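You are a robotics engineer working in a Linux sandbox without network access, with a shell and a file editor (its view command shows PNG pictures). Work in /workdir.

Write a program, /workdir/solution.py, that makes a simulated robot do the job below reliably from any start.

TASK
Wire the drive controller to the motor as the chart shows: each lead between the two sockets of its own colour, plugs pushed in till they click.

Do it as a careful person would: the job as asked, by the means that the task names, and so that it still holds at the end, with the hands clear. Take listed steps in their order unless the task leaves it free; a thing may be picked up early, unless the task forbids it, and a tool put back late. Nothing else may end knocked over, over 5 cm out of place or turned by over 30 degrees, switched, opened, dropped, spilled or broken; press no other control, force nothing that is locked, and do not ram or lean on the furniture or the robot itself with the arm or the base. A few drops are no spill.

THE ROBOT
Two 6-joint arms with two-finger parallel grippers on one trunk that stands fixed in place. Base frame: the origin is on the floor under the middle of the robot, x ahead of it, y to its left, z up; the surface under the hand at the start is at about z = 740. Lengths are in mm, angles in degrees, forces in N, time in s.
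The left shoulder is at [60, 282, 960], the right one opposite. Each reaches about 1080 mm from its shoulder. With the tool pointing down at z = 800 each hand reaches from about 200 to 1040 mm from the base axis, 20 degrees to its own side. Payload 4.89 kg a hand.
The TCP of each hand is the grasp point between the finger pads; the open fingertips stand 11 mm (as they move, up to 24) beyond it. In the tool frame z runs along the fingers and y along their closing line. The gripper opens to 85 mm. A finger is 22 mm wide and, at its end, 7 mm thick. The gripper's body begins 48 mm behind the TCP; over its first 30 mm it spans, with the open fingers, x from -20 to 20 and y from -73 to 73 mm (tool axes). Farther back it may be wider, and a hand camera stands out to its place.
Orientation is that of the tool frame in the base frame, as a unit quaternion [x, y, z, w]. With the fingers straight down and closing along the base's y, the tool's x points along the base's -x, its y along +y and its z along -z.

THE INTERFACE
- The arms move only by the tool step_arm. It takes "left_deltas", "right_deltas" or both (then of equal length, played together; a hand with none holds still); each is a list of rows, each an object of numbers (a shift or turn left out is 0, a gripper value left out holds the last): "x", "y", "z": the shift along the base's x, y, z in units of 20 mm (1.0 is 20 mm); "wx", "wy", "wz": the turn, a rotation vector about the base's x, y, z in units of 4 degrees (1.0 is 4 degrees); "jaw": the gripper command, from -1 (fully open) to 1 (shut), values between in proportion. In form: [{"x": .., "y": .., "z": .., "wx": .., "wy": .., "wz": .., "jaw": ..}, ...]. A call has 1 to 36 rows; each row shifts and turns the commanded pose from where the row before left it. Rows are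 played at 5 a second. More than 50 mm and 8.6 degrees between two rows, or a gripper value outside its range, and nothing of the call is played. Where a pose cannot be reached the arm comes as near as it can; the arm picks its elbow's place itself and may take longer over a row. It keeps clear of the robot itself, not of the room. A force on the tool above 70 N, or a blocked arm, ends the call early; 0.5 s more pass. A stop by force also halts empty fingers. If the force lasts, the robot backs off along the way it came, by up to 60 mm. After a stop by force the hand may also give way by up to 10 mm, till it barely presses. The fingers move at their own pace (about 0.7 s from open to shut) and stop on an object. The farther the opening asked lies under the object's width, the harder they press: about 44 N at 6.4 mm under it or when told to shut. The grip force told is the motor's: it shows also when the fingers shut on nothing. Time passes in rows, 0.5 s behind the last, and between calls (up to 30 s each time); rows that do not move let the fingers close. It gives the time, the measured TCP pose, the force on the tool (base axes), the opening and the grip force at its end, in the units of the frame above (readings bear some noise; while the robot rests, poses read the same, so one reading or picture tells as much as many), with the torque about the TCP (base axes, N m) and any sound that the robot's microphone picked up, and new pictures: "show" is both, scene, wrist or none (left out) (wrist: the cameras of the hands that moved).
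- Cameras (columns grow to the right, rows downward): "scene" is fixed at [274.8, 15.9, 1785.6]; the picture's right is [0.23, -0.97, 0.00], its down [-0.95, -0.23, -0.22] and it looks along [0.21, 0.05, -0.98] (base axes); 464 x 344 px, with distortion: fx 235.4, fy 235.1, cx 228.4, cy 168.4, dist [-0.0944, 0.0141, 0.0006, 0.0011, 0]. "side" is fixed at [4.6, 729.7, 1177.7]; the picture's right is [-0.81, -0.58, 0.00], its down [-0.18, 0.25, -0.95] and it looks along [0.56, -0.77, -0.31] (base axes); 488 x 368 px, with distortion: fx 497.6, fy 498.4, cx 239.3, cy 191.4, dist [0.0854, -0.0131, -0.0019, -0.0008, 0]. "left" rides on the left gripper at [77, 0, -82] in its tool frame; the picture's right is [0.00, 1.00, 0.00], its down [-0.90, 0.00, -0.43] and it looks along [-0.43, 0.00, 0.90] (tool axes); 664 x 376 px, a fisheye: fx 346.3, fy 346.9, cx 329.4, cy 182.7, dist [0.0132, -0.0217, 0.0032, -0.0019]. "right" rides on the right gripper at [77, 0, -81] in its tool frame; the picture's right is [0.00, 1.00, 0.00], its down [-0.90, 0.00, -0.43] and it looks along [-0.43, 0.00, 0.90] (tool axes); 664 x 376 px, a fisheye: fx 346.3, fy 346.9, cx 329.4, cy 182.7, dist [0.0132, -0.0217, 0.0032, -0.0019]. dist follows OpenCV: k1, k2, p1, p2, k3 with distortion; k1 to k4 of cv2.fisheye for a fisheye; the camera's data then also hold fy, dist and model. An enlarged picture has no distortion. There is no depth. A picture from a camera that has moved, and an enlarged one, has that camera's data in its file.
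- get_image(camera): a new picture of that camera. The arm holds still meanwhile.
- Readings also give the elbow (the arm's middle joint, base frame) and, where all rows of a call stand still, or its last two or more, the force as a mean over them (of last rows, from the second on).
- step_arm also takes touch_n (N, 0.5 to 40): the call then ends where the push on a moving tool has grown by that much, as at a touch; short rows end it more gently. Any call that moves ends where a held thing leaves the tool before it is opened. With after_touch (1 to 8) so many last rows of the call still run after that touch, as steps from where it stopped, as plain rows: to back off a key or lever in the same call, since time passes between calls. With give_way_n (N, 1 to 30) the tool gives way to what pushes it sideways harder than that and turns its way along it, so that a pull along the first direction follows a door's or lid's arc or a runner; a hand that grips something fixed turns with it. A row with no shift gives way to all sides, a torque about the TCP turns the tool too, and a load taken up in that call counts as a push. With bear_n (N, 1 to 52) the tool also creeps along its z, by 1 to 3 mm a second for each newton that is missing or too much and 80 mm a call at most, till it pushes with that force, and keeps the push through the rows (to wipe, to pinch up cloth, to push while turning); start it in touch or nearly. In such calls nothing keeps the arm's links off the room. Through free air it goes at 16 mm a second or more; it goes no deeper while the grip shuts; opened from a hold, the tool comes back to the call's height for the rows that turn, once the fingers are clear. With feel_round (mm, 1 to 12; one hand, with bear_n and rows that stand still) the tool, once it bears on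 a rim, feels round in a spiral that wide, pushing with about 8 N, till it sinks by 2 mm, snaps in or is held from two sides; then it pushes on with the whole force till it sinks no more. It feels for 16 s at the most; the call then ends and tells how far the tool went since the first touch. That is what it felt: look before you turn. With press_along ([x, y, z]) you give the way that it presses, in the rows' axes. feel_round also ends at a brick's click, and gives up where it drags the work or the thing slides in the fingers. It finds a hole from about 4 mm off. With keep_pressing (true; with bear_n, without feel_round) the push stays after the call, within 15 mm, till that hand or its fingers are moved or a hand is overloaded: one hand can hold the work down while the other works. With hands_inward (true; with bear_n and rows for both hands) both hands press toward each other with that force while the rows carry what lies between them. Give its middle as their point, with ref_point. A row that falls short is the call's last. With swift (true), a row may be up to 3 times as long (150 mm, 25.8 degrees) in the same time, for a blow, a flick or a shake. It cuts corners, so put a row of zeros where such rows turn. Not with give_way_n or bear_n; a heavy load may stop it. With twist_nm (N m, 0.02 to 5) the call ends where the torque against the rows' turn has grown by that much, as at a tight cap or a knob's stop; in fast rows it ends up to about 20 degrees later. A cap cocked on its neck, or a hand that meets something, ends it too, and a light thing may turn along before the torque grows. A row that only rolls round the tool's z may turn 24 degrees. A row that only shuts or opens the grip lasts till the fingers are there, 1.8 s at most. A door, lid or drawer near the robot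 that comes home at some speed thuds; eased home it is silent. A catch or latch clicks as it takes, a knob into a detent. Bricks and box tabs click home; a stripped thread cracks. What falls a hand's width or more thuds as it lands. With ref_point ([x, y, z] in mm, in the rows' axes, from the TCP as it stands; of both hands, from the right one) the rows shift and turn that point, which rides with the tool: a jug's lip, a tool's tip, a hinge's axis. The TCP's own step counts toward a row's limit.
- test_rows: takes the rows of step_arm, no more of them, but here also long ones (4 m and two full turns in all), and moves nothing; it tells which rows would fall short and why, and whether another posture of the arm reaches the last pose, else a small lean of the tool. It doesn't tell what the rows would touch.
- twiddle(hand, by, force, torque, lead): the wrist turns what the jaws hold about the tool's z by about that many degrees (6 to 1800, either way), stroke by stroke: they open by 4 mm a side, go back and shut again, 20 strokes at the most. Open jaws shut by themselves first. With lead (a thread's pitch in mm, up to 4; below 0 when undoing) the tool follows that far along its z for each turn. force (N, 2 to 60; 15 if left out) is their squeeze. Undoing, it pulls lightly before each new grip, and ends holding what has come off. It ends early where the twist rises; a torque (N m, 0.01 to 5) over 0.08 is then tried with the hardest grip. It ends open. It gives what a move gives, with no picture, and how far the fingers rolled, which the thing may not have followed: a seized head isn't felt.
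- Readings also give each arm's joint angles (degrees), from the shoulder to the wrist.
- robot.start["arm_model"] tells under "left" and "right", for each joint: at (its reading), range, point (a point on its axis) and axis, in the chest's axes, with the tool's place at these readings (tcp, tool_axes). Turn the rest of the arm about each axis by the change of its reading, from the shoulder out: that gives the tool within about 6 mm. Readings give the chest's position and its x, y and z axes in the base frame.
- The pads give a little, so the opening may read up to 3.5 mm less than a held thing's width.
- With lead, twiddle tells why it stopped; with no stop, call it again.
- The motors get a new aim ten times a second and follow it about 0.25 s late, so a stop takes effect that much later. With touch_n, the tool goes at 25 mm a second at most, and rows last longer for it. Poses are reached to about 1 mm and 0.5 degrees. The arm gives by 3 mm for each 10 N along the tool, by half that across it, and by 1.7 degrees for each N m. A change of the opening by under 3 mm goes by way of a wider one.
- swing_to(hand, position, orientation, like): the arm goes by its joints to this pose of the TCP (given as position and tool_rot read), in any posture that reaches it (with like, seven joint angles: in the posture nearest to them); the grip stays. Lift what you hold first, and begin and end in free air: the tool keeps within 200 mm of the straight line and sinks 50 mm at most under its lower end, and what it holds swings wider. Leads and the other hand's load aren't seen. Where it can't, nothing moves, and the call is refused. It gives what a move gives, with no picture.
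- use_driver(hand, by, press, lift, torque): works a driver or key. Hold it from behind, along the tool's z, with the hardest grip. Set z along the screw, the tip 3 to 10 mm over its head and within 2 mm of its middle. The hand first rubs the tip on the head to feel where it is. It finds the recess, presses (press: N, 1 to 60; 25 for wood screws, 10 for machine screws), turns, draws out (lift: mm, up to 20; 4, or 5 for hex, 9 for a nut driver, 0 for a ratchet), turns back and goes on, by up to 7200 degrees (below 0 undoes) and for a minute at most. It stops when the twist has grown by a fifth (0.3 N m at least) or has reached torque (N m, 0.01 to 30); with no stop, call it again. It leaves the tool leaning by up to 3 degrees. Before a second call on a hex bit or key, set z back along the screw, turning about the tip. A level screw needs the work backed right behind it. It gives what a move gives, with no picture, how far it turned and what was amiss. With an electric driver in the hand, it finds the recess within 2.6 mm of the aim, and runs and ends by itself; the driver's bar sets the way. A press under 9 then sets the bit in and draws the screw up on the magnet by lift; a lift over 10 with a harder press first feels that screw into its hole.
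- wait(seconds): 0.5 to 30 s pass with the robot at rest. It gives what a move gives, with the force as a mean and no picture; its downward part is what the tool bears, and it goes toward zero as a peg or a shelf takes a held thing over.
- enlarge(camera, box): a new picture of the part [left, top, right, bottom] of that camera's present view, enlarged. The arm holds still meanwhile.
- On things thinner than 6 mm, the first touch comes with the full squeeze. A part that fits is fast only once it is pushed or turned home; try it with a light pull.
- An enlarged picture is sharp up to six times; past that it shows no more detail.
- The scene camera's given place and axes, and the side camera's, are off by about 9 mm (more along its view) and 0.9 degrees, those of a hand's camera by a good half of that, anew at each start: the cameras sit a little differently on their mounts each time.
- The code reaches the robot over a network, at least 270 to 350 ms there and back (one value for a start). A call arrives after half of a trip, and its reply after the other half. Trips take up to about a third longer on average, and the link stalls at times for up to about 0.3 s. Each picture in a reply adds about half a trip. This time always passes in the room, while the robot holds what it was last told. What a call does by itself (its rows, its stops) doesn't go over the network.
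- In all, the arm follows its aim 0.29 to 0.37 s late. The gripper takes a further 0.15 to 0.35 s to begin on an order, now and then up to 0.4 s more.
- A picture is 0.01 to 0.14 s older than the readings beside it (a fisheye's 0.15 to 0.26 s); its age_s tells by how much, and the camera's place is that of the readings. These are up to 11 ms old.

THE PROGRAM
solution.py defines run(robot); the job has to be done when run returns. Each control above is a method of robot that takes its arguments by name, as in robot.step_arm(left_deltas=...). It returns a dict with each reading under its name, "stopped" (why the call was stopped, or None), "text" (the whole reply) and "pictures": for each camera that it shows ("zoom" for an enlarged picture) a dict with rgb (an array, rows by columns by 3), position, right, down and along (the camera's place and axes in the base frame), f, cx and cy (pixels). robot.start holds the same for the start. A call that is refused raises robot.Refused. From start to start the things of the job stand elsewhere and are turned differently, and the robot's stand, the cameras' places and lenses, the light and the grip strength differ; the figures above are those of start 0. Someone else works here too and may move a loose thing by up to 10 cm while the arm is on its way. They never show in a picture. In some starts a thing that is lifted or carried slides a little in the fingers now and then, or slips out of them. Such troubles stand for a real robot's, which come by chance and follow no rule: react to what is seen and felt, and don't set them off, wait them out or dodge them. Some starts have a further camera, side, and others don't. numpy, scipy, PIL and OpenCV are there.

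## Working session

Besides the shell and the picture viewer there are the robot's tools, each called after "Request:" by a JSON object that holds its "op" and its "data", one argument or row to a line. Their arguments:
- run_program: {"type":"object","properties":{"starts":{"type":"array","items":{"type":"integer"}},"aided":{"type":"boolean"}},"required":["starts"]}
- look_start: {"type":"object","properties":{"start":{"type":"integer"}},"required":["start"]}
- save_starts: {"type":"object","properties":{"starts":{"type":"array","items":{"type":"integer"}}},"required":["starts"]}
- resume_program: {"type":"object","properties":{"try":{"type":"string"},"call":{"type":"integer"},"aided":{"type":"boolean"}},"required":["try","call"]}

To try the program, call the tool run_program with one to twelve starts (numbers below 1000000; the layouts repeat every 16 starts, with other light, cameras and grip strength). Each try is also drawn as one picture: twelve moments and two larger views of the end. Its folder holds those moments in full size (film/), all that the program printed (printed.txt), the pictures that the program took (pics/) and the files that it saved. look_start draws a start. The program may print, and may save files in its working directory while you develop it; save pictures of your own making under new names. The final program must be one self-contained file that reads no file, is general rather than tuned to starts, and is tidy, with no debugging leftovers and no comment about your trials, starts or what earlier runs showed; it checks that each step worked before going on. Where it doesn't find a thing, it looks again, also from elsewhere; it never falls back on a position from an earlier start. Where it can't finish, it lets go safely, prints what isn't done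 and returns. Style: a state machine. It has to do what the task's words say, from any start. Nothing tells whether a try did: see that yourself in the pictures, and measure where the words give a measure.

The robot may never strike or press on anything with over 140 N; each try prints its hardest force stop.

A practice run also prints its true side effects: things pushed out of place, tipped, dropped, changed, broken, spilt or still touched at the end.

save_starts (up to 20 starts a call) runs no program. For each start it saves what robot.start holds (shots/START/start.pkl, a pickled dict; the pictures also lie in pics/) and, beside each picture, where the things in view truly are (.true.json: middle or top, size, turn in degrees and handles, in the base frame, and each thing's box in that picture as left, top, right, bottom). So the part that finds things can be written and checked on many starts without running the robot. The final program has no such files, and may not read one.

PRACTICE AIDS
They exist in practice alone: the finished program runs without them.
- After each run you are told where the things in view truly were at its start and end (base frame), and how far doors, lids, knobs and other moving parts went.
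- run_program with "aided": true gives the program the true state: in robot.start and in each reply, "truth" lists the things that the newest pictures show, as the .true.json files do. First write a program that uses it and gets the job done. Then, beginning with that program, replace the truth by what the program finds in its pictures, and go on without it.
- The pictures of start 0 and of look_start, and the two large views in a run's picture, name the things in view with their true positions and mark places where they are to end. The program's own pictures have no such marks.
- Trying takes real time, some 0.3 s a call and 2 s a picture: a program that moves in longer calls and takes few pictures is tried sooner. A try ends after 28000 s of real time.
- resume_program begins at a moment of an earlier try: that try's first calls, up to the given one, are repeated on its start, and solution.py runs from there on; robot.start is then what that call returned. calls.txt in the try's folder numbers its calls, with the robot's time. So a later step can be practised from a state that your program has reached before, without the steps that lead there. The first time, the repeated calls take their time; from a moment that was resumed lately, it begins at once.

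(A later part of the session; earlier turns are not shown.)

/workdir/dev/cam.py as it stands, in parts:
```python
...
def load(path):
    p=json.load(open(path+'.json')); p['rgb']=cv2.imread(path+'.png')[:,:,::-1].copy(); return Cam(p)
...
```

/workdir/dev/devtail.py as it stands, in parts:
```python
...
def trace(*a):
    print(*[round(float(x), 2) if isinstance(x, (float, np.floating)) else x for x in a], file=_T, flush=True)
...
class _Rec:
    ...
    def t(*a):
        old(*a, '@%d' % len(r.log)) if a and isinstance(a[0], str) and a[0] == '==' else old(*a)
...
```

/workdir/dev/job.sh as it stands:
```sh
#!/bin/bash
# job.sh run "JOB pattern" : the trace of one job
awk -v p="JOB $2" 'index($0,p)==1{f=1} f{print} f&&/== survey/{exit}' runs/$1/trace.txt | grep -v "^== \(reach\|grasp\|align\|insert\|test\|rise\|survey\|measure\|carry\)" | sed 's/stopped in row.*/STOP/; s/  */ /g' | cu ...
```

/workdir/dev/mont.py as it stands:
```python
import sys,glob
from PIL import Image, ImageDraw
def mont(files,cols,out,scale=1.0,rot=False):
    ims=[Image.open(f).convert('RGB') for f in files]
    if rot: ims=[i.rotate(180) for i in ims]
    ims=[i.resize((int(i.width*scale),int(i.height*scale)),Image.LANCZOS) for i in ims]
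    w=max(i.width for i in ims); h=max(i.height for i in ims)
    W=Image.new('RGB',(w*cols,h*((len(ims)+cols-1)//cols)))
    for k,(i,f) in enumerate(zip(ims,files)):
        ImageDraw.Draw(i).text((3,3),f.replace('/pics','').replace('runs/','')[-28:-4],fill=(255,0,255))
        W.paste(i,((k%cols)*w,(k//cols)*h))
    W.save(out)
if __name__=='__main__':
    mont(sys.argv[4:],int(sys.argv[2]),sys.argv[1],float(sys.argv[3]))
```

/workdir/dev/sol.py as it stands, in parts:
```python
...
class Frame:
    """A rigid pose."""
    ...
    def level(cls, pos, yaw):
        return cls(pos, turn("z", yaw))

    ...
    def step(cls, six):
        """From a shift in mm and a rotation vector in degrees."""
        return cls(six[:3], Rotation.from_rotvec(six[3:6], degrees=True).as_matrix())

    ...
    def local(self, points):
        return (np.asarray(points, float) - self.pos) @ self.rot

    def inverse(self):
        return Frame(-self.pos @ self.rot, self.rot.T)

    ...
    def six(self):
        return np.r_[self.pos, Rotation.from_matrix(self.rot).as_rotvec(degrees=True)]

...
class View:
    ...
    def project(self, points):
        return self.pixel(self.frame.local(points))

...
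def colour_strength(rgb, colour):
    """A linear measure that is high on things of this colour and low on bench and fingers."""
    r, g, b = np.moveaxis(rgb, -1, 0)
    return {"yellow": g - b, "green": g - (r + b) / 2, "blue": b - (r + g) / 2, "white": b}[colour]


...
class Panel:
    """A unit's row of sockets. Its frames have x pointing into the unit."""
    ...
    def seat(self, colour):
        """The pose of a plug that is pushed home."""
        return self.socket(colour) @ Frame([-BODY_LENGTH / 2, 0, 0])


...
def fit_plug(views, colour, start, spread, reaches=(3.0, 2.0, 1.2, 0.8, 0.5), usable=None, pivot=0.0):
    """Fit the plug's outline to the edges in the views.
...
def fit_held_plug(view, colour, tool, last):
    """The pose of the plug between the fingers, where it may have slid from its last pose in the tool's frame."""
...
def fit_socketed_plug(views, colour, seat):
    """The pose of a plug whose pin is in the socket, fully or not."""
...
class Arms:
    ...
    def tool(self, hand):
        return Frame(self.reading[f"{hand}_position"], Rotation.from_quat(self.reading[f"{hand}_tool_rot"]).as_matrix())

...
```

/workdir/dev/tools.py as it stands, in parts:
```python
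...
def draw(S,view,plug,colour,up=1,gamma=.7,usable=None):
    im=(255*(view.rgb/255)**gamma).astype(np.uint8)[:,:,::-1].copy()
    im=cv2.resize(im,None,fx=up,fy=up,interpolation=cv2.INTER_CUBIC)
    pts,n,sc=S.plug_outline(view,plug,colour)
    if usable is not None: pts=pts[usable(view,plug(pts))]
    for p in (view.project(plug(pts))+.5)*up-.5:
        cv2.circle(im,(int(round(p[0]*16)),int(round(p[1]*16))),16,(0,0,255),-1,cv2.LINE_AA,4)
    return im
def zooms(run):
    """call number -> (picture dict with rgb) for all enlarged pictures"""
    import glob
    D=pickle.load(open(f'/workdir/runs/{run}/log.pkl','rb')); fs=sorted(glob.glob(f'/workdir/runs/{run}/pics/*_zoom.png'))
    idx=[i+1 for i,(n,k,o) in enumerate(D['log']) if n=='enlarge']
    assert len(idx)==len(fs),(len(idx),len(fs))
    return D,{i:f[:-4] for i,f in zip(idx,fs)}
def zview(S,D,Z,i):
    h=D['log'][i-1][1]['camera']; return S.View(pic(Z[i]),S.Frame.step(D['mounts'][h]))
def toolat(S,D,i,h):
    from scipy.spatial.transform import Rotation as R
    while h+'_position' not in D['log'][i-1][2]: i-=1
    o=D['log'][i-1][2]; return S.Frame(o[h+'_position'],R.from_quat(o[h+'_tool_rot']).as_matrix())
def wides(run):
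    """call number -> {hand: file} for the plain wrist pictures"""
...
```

View /tmp/m.png

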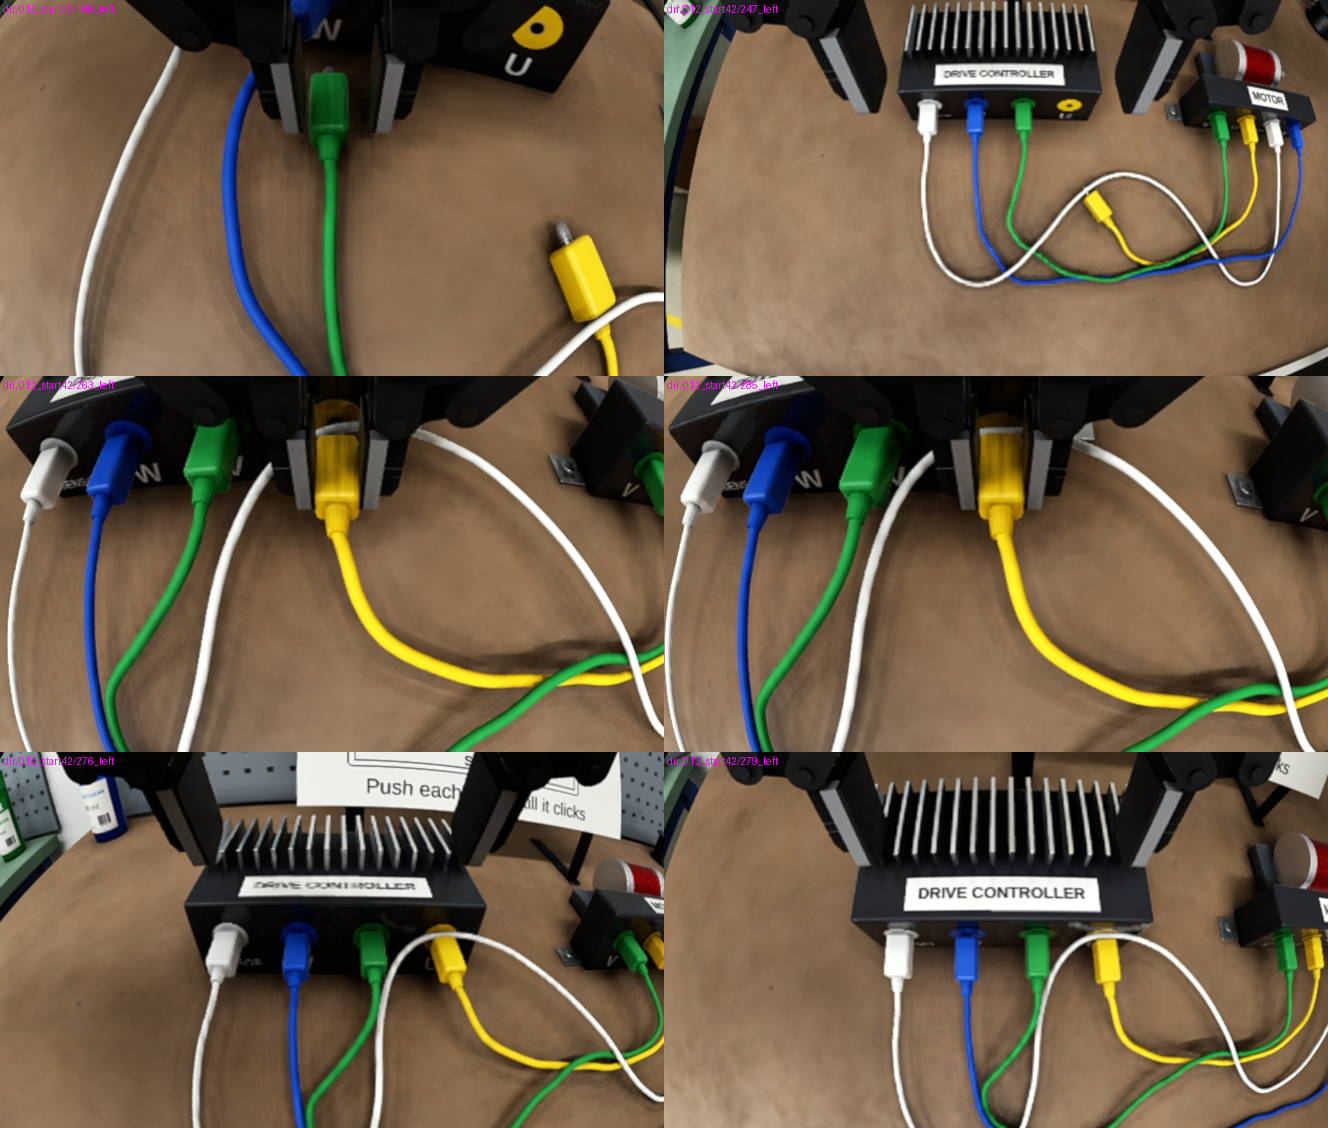

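```bash
cd /workdir/dev; cat > stats.py <<'E'
import sys,re,numpy as np
np.set_printoptions(suppress=True,precision=1,linewidth=170)
def vecs(l): return [np.array([float(x) for x in v.replace(',',' ').split()]) for v in re.findall(r'\[([^\]]*)\]',l)]
C=[];H=[];A=[]
for d in sys.argv[1:]:
    for l in open(d+'/trace.txt'):
        if 'TRUE' not in l: continue
        v=vecs(l); tail=l.split(']')[-1].split()
        if l.startswith('centre'): C.append((d[-7:],float(l.split(']')[1].split()[0]),v[0][:3],v[1][:3]-v[2],v[1][5]-float(tail[0])))
        if l.startswith('held'): H.append((d[-7:],float(l.split(']')[2].split()[0]),v[1][[0,2,4]],v[2][:3]-v[3],v[2][4]-(90-float(tail[1]))))
for name,L in (('centre',C),('held',H)):
    if not L: continue
    e=np.array([np.r_[x[3],x[4]] for x in L]); print(name,len(L),'mean',e.mean(0),'sd',e.std(0),'share pct',np.percentile([x[1] for x in L],[0,10,50])*100)
    for x in L:
        if np.abs(x[3]).max()>3 or abs(x[4])>4 or x[1]<0.8 or (name=='centre' and np.abs(x[2][:2]).max()>3): print('  ',x[0],x[1],'moved',x[2],'err',x[3],round(x[4],1))
E
python3 stats.py ../runs/012_*; python3 - <<'E'
from tools import *
import sol as S
D,Z=zooms('012_start61'); T=[]
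i=[i for i in Z if 180<i<186][-1]; v=zview(S,D,Z,i); tool=toolat(S,D,i,'left')
last=tool.inverse()@S.Frame.level([416,106,802],0)
plug,share=S.fit_held_plug(v,'yellow',tool,last); print(i,plug.six(),share)
T.append(draw(S,v,plug,'yellow'))
P=S.Panel(D['panels']['left']); ii=[i for i in Z if 200<i<210 and D['log'][i-1][1]['camera']=='left']; V=[zview(S,D,Z,i) for i in ii]
plug,share=S.fit_socketed_plug(V,'yellow',P.seat('yellow')); print((P.seat('yellow').inverse()@plug).six(),share,V[0].rgb.shape)
for v in V:
    im=draw(S,v,plug,'yellow',up=3); c=(v.project(plug.pos)*3).astype(int); h=T[0].shape[0]//2
    im=cv2.copyMakeBorder(im,h,h,h,h,0); T.append(im[c[1]:c[1]+2*h,c[0]:c[0]+2*h])
cv2.imwrite('/tmp/m.png',np.hstack([cv2.resize(t,(500,500))[::-1,::-1] for t in T]))
E
```

```text
centre 94 mean [-0.1 -0.   0.2 -0.1] sd [1.7 2.1 1.2 1.3] share pct [ 18.  87. 100.]
   start36 0.26 moved [ 2.1 -3.1  3.2] err [-11.4   8.8   3.1] 5.9
   start36 0.79 moved [ 4.8 -5.7  0.8] err [ 1.7  0.5 -0.4] 0.5
   start40 0.88 moved [ 6.2 -3.8 -0.8] err [1.9 0.6 0. ] 0.7
   start42 0.99 moved [8.1 0.8 1.1] err [ 0.4 -0.5  1.1] -0.5
   start43 0.79 moved [ 0.3 -0.4 -0.4] err [ 0.3  0.5 -0.4] -0.1
   start54 0.22 moved [-3.4  3.1  6. ] err [-4.  -9.6  7.9] -2.5
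   start54 0.18 moved [-1.1  4.1 -0.1] err [ -3.5 -14.4   2.6] -8.7
   start54 0.49 moved [ 1.8 -6.4 -0.8] err [0.2 1.2 1.3] 3.7
held 90 mean [-0.1  0.1  0.4  0.2] sd [1.1 0.6 1.  2.4] share pct [63. 92. 99.]
   start33 0.75 moved [ 0.2 -1.  -3.6] err [ 0.8 -0.4 -0.1] 0.6
   start33 0.63 moved [ 0.4  0.3 -1.3] err [ 0.8 -1.6  0.1] -1.4
   start40 0.74 moved [-2.3  4.2  8.1] err [-0.9  1.3  4. ] 8.3
   start61 0.83 moved [  2.2  -4.5 -15.7] err [ 3.2  1.3 -4.4] -19.7
183 [416.42 107.46 800.67  -0.02  -0.59  -0.44] 0.6832098364830017
[-3.02  0.39  2.45 -3.23  5.63  0.04] 0.6477742195129395 (664, 664, 3)
```

View /tmp/m.png

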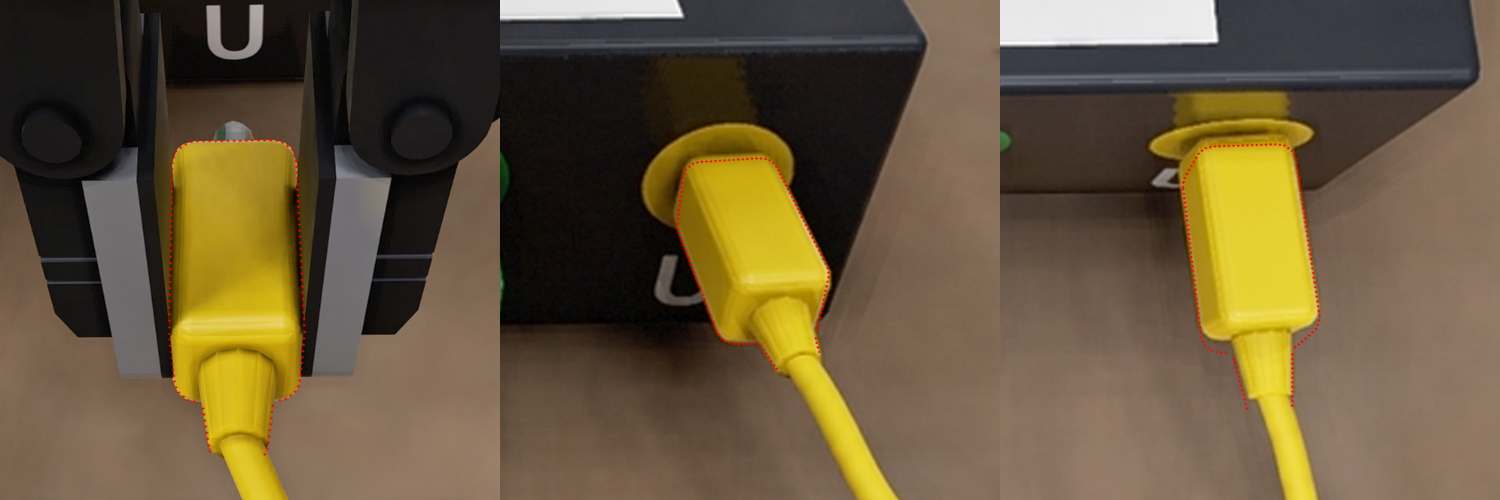

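```bash
cd /workdir/dev; python3 - <<'E'
from tools import *
import sol as S
D,Z=zooms('012_start61'); T=[]
P=S.Panel(D['panels']['left']); ii=[i for i in Z if 200<i<210 and D['log'][i-1][1]['camera']=='left']; V=[zview(S,D,Z,i) for i in ii]
seat=P.seat('yellow'); print(seat.six(),D['mounts']['left'])
us=lambda p: seat.local(p)[:,0]<4
for out,droop in ((0,0),(3,5),(7,12)):
  for VV in (V,V[:1],V[1:]):
    plug,share=S.fit_plug(VV,'yellow',seat@S.Frame.step([-out,0,-.35*droop,0,-droop,0]),(5,.3,.3,3,8,6),usable=us,pivot=S.BODY_LENGTH/2+3)
    print(out,len(VV),(seat.inverse()@plug).six(),round(share,2))
for v in V:
    im=draw(S,v,seat,'yellow',up=3); c=(v.project(seat.pos)*3).astype(int); h=250
    im=cv2.copyMakeBorder(im,h,h,h,h,0); T.append(im[c[1]:c[1]+2*h,c[0]:c[0]+2*h])
i=183; v=zview(S,D,Z,i); tool=toolat(S,D,i,'left'); print([t for t in D['log'][i-2][2]['truth'] if t['name']=='yellow plug'][0], tool.pos)
st=S.colour_strength(v.rgb,'yellow'); T.append(cv2.cvtColor(np.clip(st*1.2,0,255).astype(np.uint8),cv2.COLOR_GRAY2BGR))
cv2.imwrite('/tmp/m.png',np.hstack([cv2.resize(t,(500,500))[::-1,::-1] for t in T]))
E
```

```text
[498.8  105.3  779.46   0.     0.    -0.33] [ 1.37  0.89 -1.58 -0.54  0.42  0.78]
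0 2 [-0.83 -0.3   0.9   0.03  2.83  1.35] 0.64
0 1 [-0.57 -0.59  0.48  0.17  1.61  1.93] 1.0
0 1 [-0.55 -0.31 -0.22 -1.81 -0.2   2.33] 0.86
3 2 [-0.82 -0.29  0.92  0.01  2.67  1.42] 0.65
3 1 [-0.39 -0.64  0.37  0.48  0.93  2.27] 1.0
3 1 [-0.57 -0.28 -0.14 -1.86 -0.25  2.34] 0.89
7 2 [-3.02  0.39  2.45 -3.23  5.63  0.04] 0.65
7 1 [-3.78 -0.96  0.05  0.52 -1.24  3.17] 0.45
7 1 [ -2.86  -1.63  -3.89   0.48 -13.26   6.12] 0.59
{'name': 'yellow plug', 'centre': [415.0, 106.0, 802.0], 'size': [16.0, 16.0, 52.0], 'yaw': -90.0, 'tilt': 86, 'foot_top_z': [793.0, 812.0]} [411.8 106.2 820.9]
```

View /tmp/m.png

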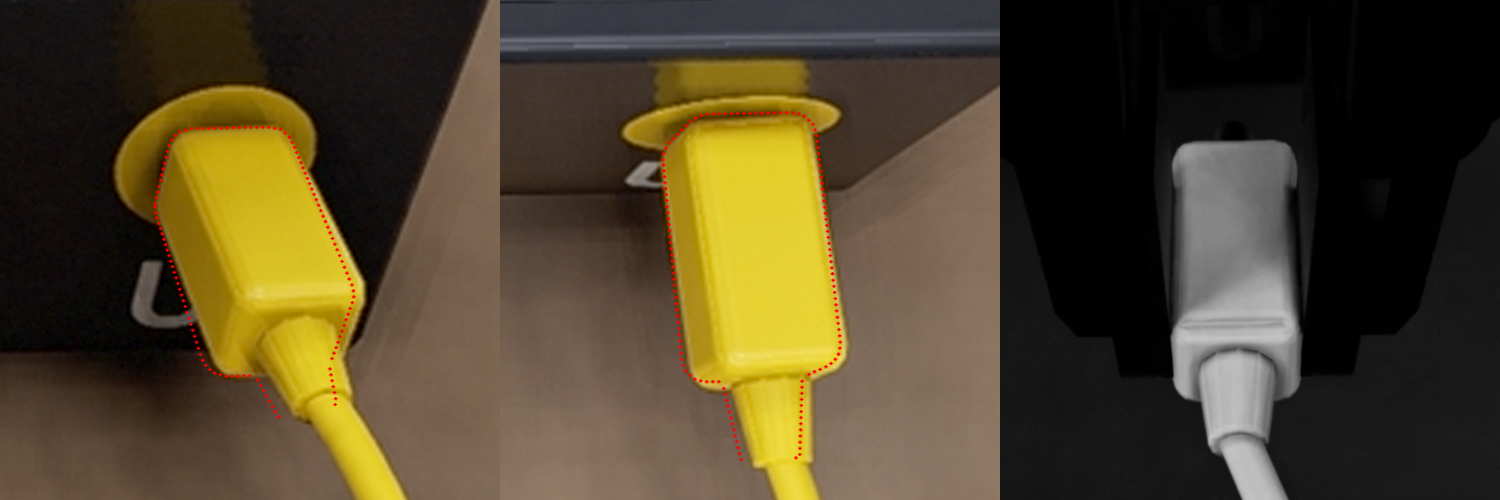

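```bash
cd /workdir/dev; cat > t7.py <<'E'
from tools import *
import sol as S, sys, glob, os
out=[]
for run in sorted(os.path.basename(f) for f in glob.glob('../runs/01[012]_*')):
  try: D,Z=zooms(run)
  except Exception as e: print(run,e); continue
  L=D['log']
  ins=[i for i in Z if L[i][0]=='enlarge' and L[i-1][1]['camera']=='left' and i+1 in Z and i+3 in Z and i+4 in Z]
  for i in ins[:3]:
    T=[t for k in (i-2,i+1) for t in (L[k][2].get('truth') or [])]
    for h,a in (('left',0),('right',1)):
      V=[zview(S,D,Z,i+a),zview(S,D,Z,i+3+a)]; P=S.Panel(D['panels'][h])
      for c in S.COLOURS:
        seat=P.seat(c); ts=[t for t in T if t['name']==c+' plug' and np.linalg.norm(np.array(t['centre'])-seat.pos)<15]
        face=round((seat.pos[0]+1)/50)*50+15
        tx=ts[0]['centre'][0]-(face-16+(c=='white')) if ts else np.nan
        r=[]
        for VV in (V,V[:1],V[1:]):
          plug,share=S.fit_socketed_plug(VV,c,seat); r+=[*(seat.inverse()@plug).pos,share]
        out.append((run,i,h,c,tx,seat.pos[0]-(face-15.85),r))
pickle.dump(out,open('insp.pkl','wb'))
E
time python3 t7.py; python3 - <<'E'
from tools import *
O=pickle.load(open('insp.pkl','rb')); tx=np.array([o[4] for o in O]); R=np.array([o[6] for o in O]); cal=np.array([o[5] for o in O])
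print(len(O),'absent',np.isnan(tx).sum(),'cal err sd',cal.std())
for t in sorted(set(tx[~np.isnan(tx)])):
    m=tx==t; print('true',t,m.sum(),*['| %s %.2f sd %.2f [%.1f %.1f] sh>=%.2f'%(n,R[m,k].mean(),R[m,k].std(),R[m,k].min(),R[m,k].max(),R[m,k+3].min()) for n,k in (('joint',0),('slant',4),('steep',8))])
m=np.isnan(tx); print('absent shares',R[m][:,[3,7,11]])
E
python3 - <<'E'
from tools import *
import sol as S
D,Z=zooms('012_start61')
i=183; v=zview(S,D,Z,i); tool=toolat(S,D,i,'left'); T=[]
last=tool.inverse()@S.Frame.level([416,106,802],0)
us=lambda p: np.abs(tool.local(p)[:,1])<6.8
for sp,pitch in (((6,1,6,.5,10,1),0),((6,1,6,4,10,3),0)):
    plug,share=S.fit_plug([v],'yellow',tool@last@S.Frame.step([0,0,0,0,pitch,0]),sp,usable=us); print(plug.six(),share)
    T.append(draw(S,v,plug,'yellow',up=2)[200:1150,380:950][::-1,::-1])
cv2.imwrite('/tmp/m.png',np.hstack(T))
E
```

```text
312 absent 5 cal err sd 0.6187081750344535
true -4.0 2 | joint -3.60 sd 0.01 [-3.6 -3.6] sh>=0.70 | slant -4.29 sd 0.01 [-4.3 -4.3] sh>=1.00 | steep -3.40 sd 0.04 [-3.4 -3.4] sh>=0.93
true -3.0 4 | joint -2.41 sd 0.24 [-2.8 -2.2] sh>=0.75 | slant -2.48 sd 0.54 [-3.4 -1.9] sh>=0.99 | steep -2.41 sd 0.23 [-2.8 -2.2] sh>=0.75
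true -2.0 3 | joint -1.51 sd 0.40 [-2.1 -1.2] sh>=0.66 | slant -2.09 sd 0.66 [-2.9 -1.3] sh>=0.86 | steep -1.40 sd 0.42 [-2.0 -1.0] sh>=0.95
true -1.0 44 | joint -0.49 sd 0.75 [-3.1 0.4] sh>=0.53 | slant -0.63 sd 0.71 [-2.0 0.7] sh>=0.78 | steep -0.26 sd 0.44 [-1.2 0.5] sh>=0.74
true 0.0 248 | joint 0.09 sd 0.29 [-0.7 1.0] sh>=0.49 | slant -0.18 sd 0.65 [-2.1 1.3] sh>=0.73 | steep 0.16 sd 0.30 [-0.7 1.0] sh>=0.71
true 1.0 6 | joint 0.22 sd 0.22 [-0.2 0.5] sh>=0.82 | slant -0.16 sd 0.25 [-0.5 0.3] sh>=0.83 | steep 0.24 sd 0.23 [-0.2 0.5] sh>=0.91
absent shares [[0.   0.   0.  ]
 [0.   0.   0.  ]
 [0.   0.   0.  ]
 [0.   0.   0.  ]
 [0.01 0.02 0.  ]]
[416.42 107.46 800.67  -0.02  -0.59  -0.44] 0.6832098364830017
[416.38 107.37 800.78  -0.33  -0.03  -0.67] 0.9545454382896423
real	1m29.706s
user	1m27.301s
sys	0m0.694s
```

View /tmp/m.png

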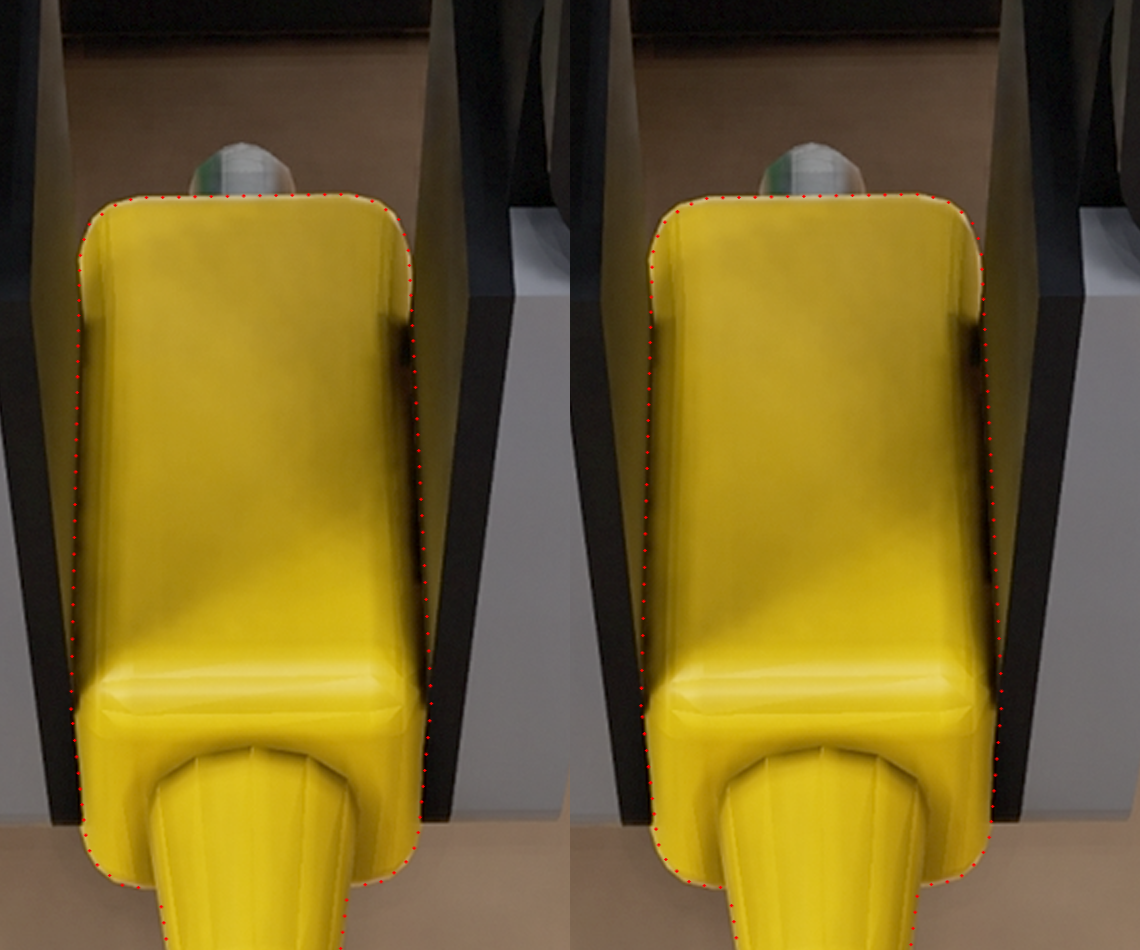

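```bash
cd /workdir; for a in "36:right yellow 2" "54:right yellow 1" "54:right yellow 2" "40:right yellow 1" "32:left white 1"; do dev/job.sh 012_start${a%%:*} "${a##*:}" | grep -v "^==" | cut -c1-130; done; cd dev;  python3 - <<'E'
from tools import *
import mont
f=[]
for run,at,h in (('012_start36',177,'right'),('012_start54',163,'right'),('012_start40',162,'right'),('012_start32',103,'left')):
    D,W=wides(run); ii=[i for i in sorted(W) if i>at and h in W[i]][:2]; f+=[W[i][h]+'.png' for i in ii]
mont.mont(f,2,'/tmp/m.png',0.9,rot=True)
E
```

```text
JOB right yellow 2 PLUG_IN
aim [528.44 -81.61 747.95 -0.19 0.12 -15.83] 0.86 TRUE [527.0, -82.0, 748.0] -16.0 90
plan PLUG_IN 4 25.05 True [-4 8]
reach [ 0.31 0.41 12.75] [ 0.4 -0.4 0.1] TRUE [527.0, -82.0, 748.0] -16.0 90
centre [ 2.08 -3.1 3.18 92.24 -2.47 2.15] 0.26 [529.6 -85.15 751.13 91.17 -15.17 -10.1 ] TRUE [541.0, -94.0, 748.0] -16.0 90
 call 185 step_arm STOP
down [ 0.51 0.91 10.35] [-0.5 -0.4 0.4]
JOB right yellow 1 PLUG_IN
aim [ 420.56 -196.89 749.9 0.17 1.99 -27.1 ] 0.88 TRUE [420.0, -196.0, 749.0] -27.0 87
plan PLUG_IN 4 25.06 True [ 0 -12]
reach [-0.5 -0.34 12.7 ] [ 0.3 0.2 -0.3] TRUE [420.0, -193.0, 749.0] -26.0 88
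centre [-3.36 3.15 6.02 18.86 -0.8 0.4 ] 0.22 [ 419. -192.55 755.92 18.31 -5.24 -26.46] TRUE [423.0, -183.0, 748.0] -24.0 90
 call 171 step_arm STOP
down [0.1 0.46 8.8 ] [-0.2 -0.6 0.7]
JOB right yellow 2 PLUG_IN
aim [ 424.14 -186.64 750.63 0.46 0.83 -19.94] 0.81 TRUE [423.0, -186.0, 749.0] -20.0 86
plan PLUG_IN 4 25.07 True [ 0 -16]
reach [ 0.42 -0.12 12.77] [ 0.5 -0.3 -0.4] TRUE [424.0, -183.0, 749.0] -19.0 87
centre [-1.12 4.1 -0.05 -2.09 0.01 0.26] 0.18 [ 424.48 -182.4 750.57 -2.07 0.37 -19.68] TRUE [428.0, -168.0, 748.0] -11.0 89
 call 181 step_arm STOP
down [ 0.62 -0.42 7.67] [-0.4 -1.1 0.2]
JOB right yellow 1 PLUG_IN
aim [ 489.92 -182.27 748.81 -0.45 -0.32 -3.04] 0.78 TRUE [489.0, -182.0, 748.0] -4.0 90
plan PLUG_IN 4 25.1 True [-4 10]
reach [-0.12 0.66 12.29] [0.2 0.8 0.5] TRUE [489.0, -182.0, 748.0] -4.0 90
centre [ 6.22 -3.8 -0.8 -0.03 0.1 -5.24] 0.88 [ 495.93 -186.39 748.01 -0.03 0.1 -8.28] TRUE [494.0, -187.0, 748.0] -9.0 90
down [-0.32 0.25 0.29] [0.2 0.5 2.1]
grip 16.1 25.8 bare 1.0 TRUE [495.0, -187.0, 748.0] -4.0 90
 call 173 step_arm STOP
carry [-1. 0.4 1.2] 16.1 TRUE [495.0, -186.0, 785.0] -4.0 90
JOB left white 1 PLUG_IN
aim [408.7 188.63 747. -0.54 3.41 3.51] 0.96 TRUE [411.0, 188.0, 748.0] 4.0 90
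plan PLUG_IN 4 27.07 False [-4 0]
 call 108 step_arm STOP
reach [ 0.59 -1.49 13.94] [-0.3 -0.4 -0.7] TRUE [411.0, 188.0, 748.0] 4.0 90
```

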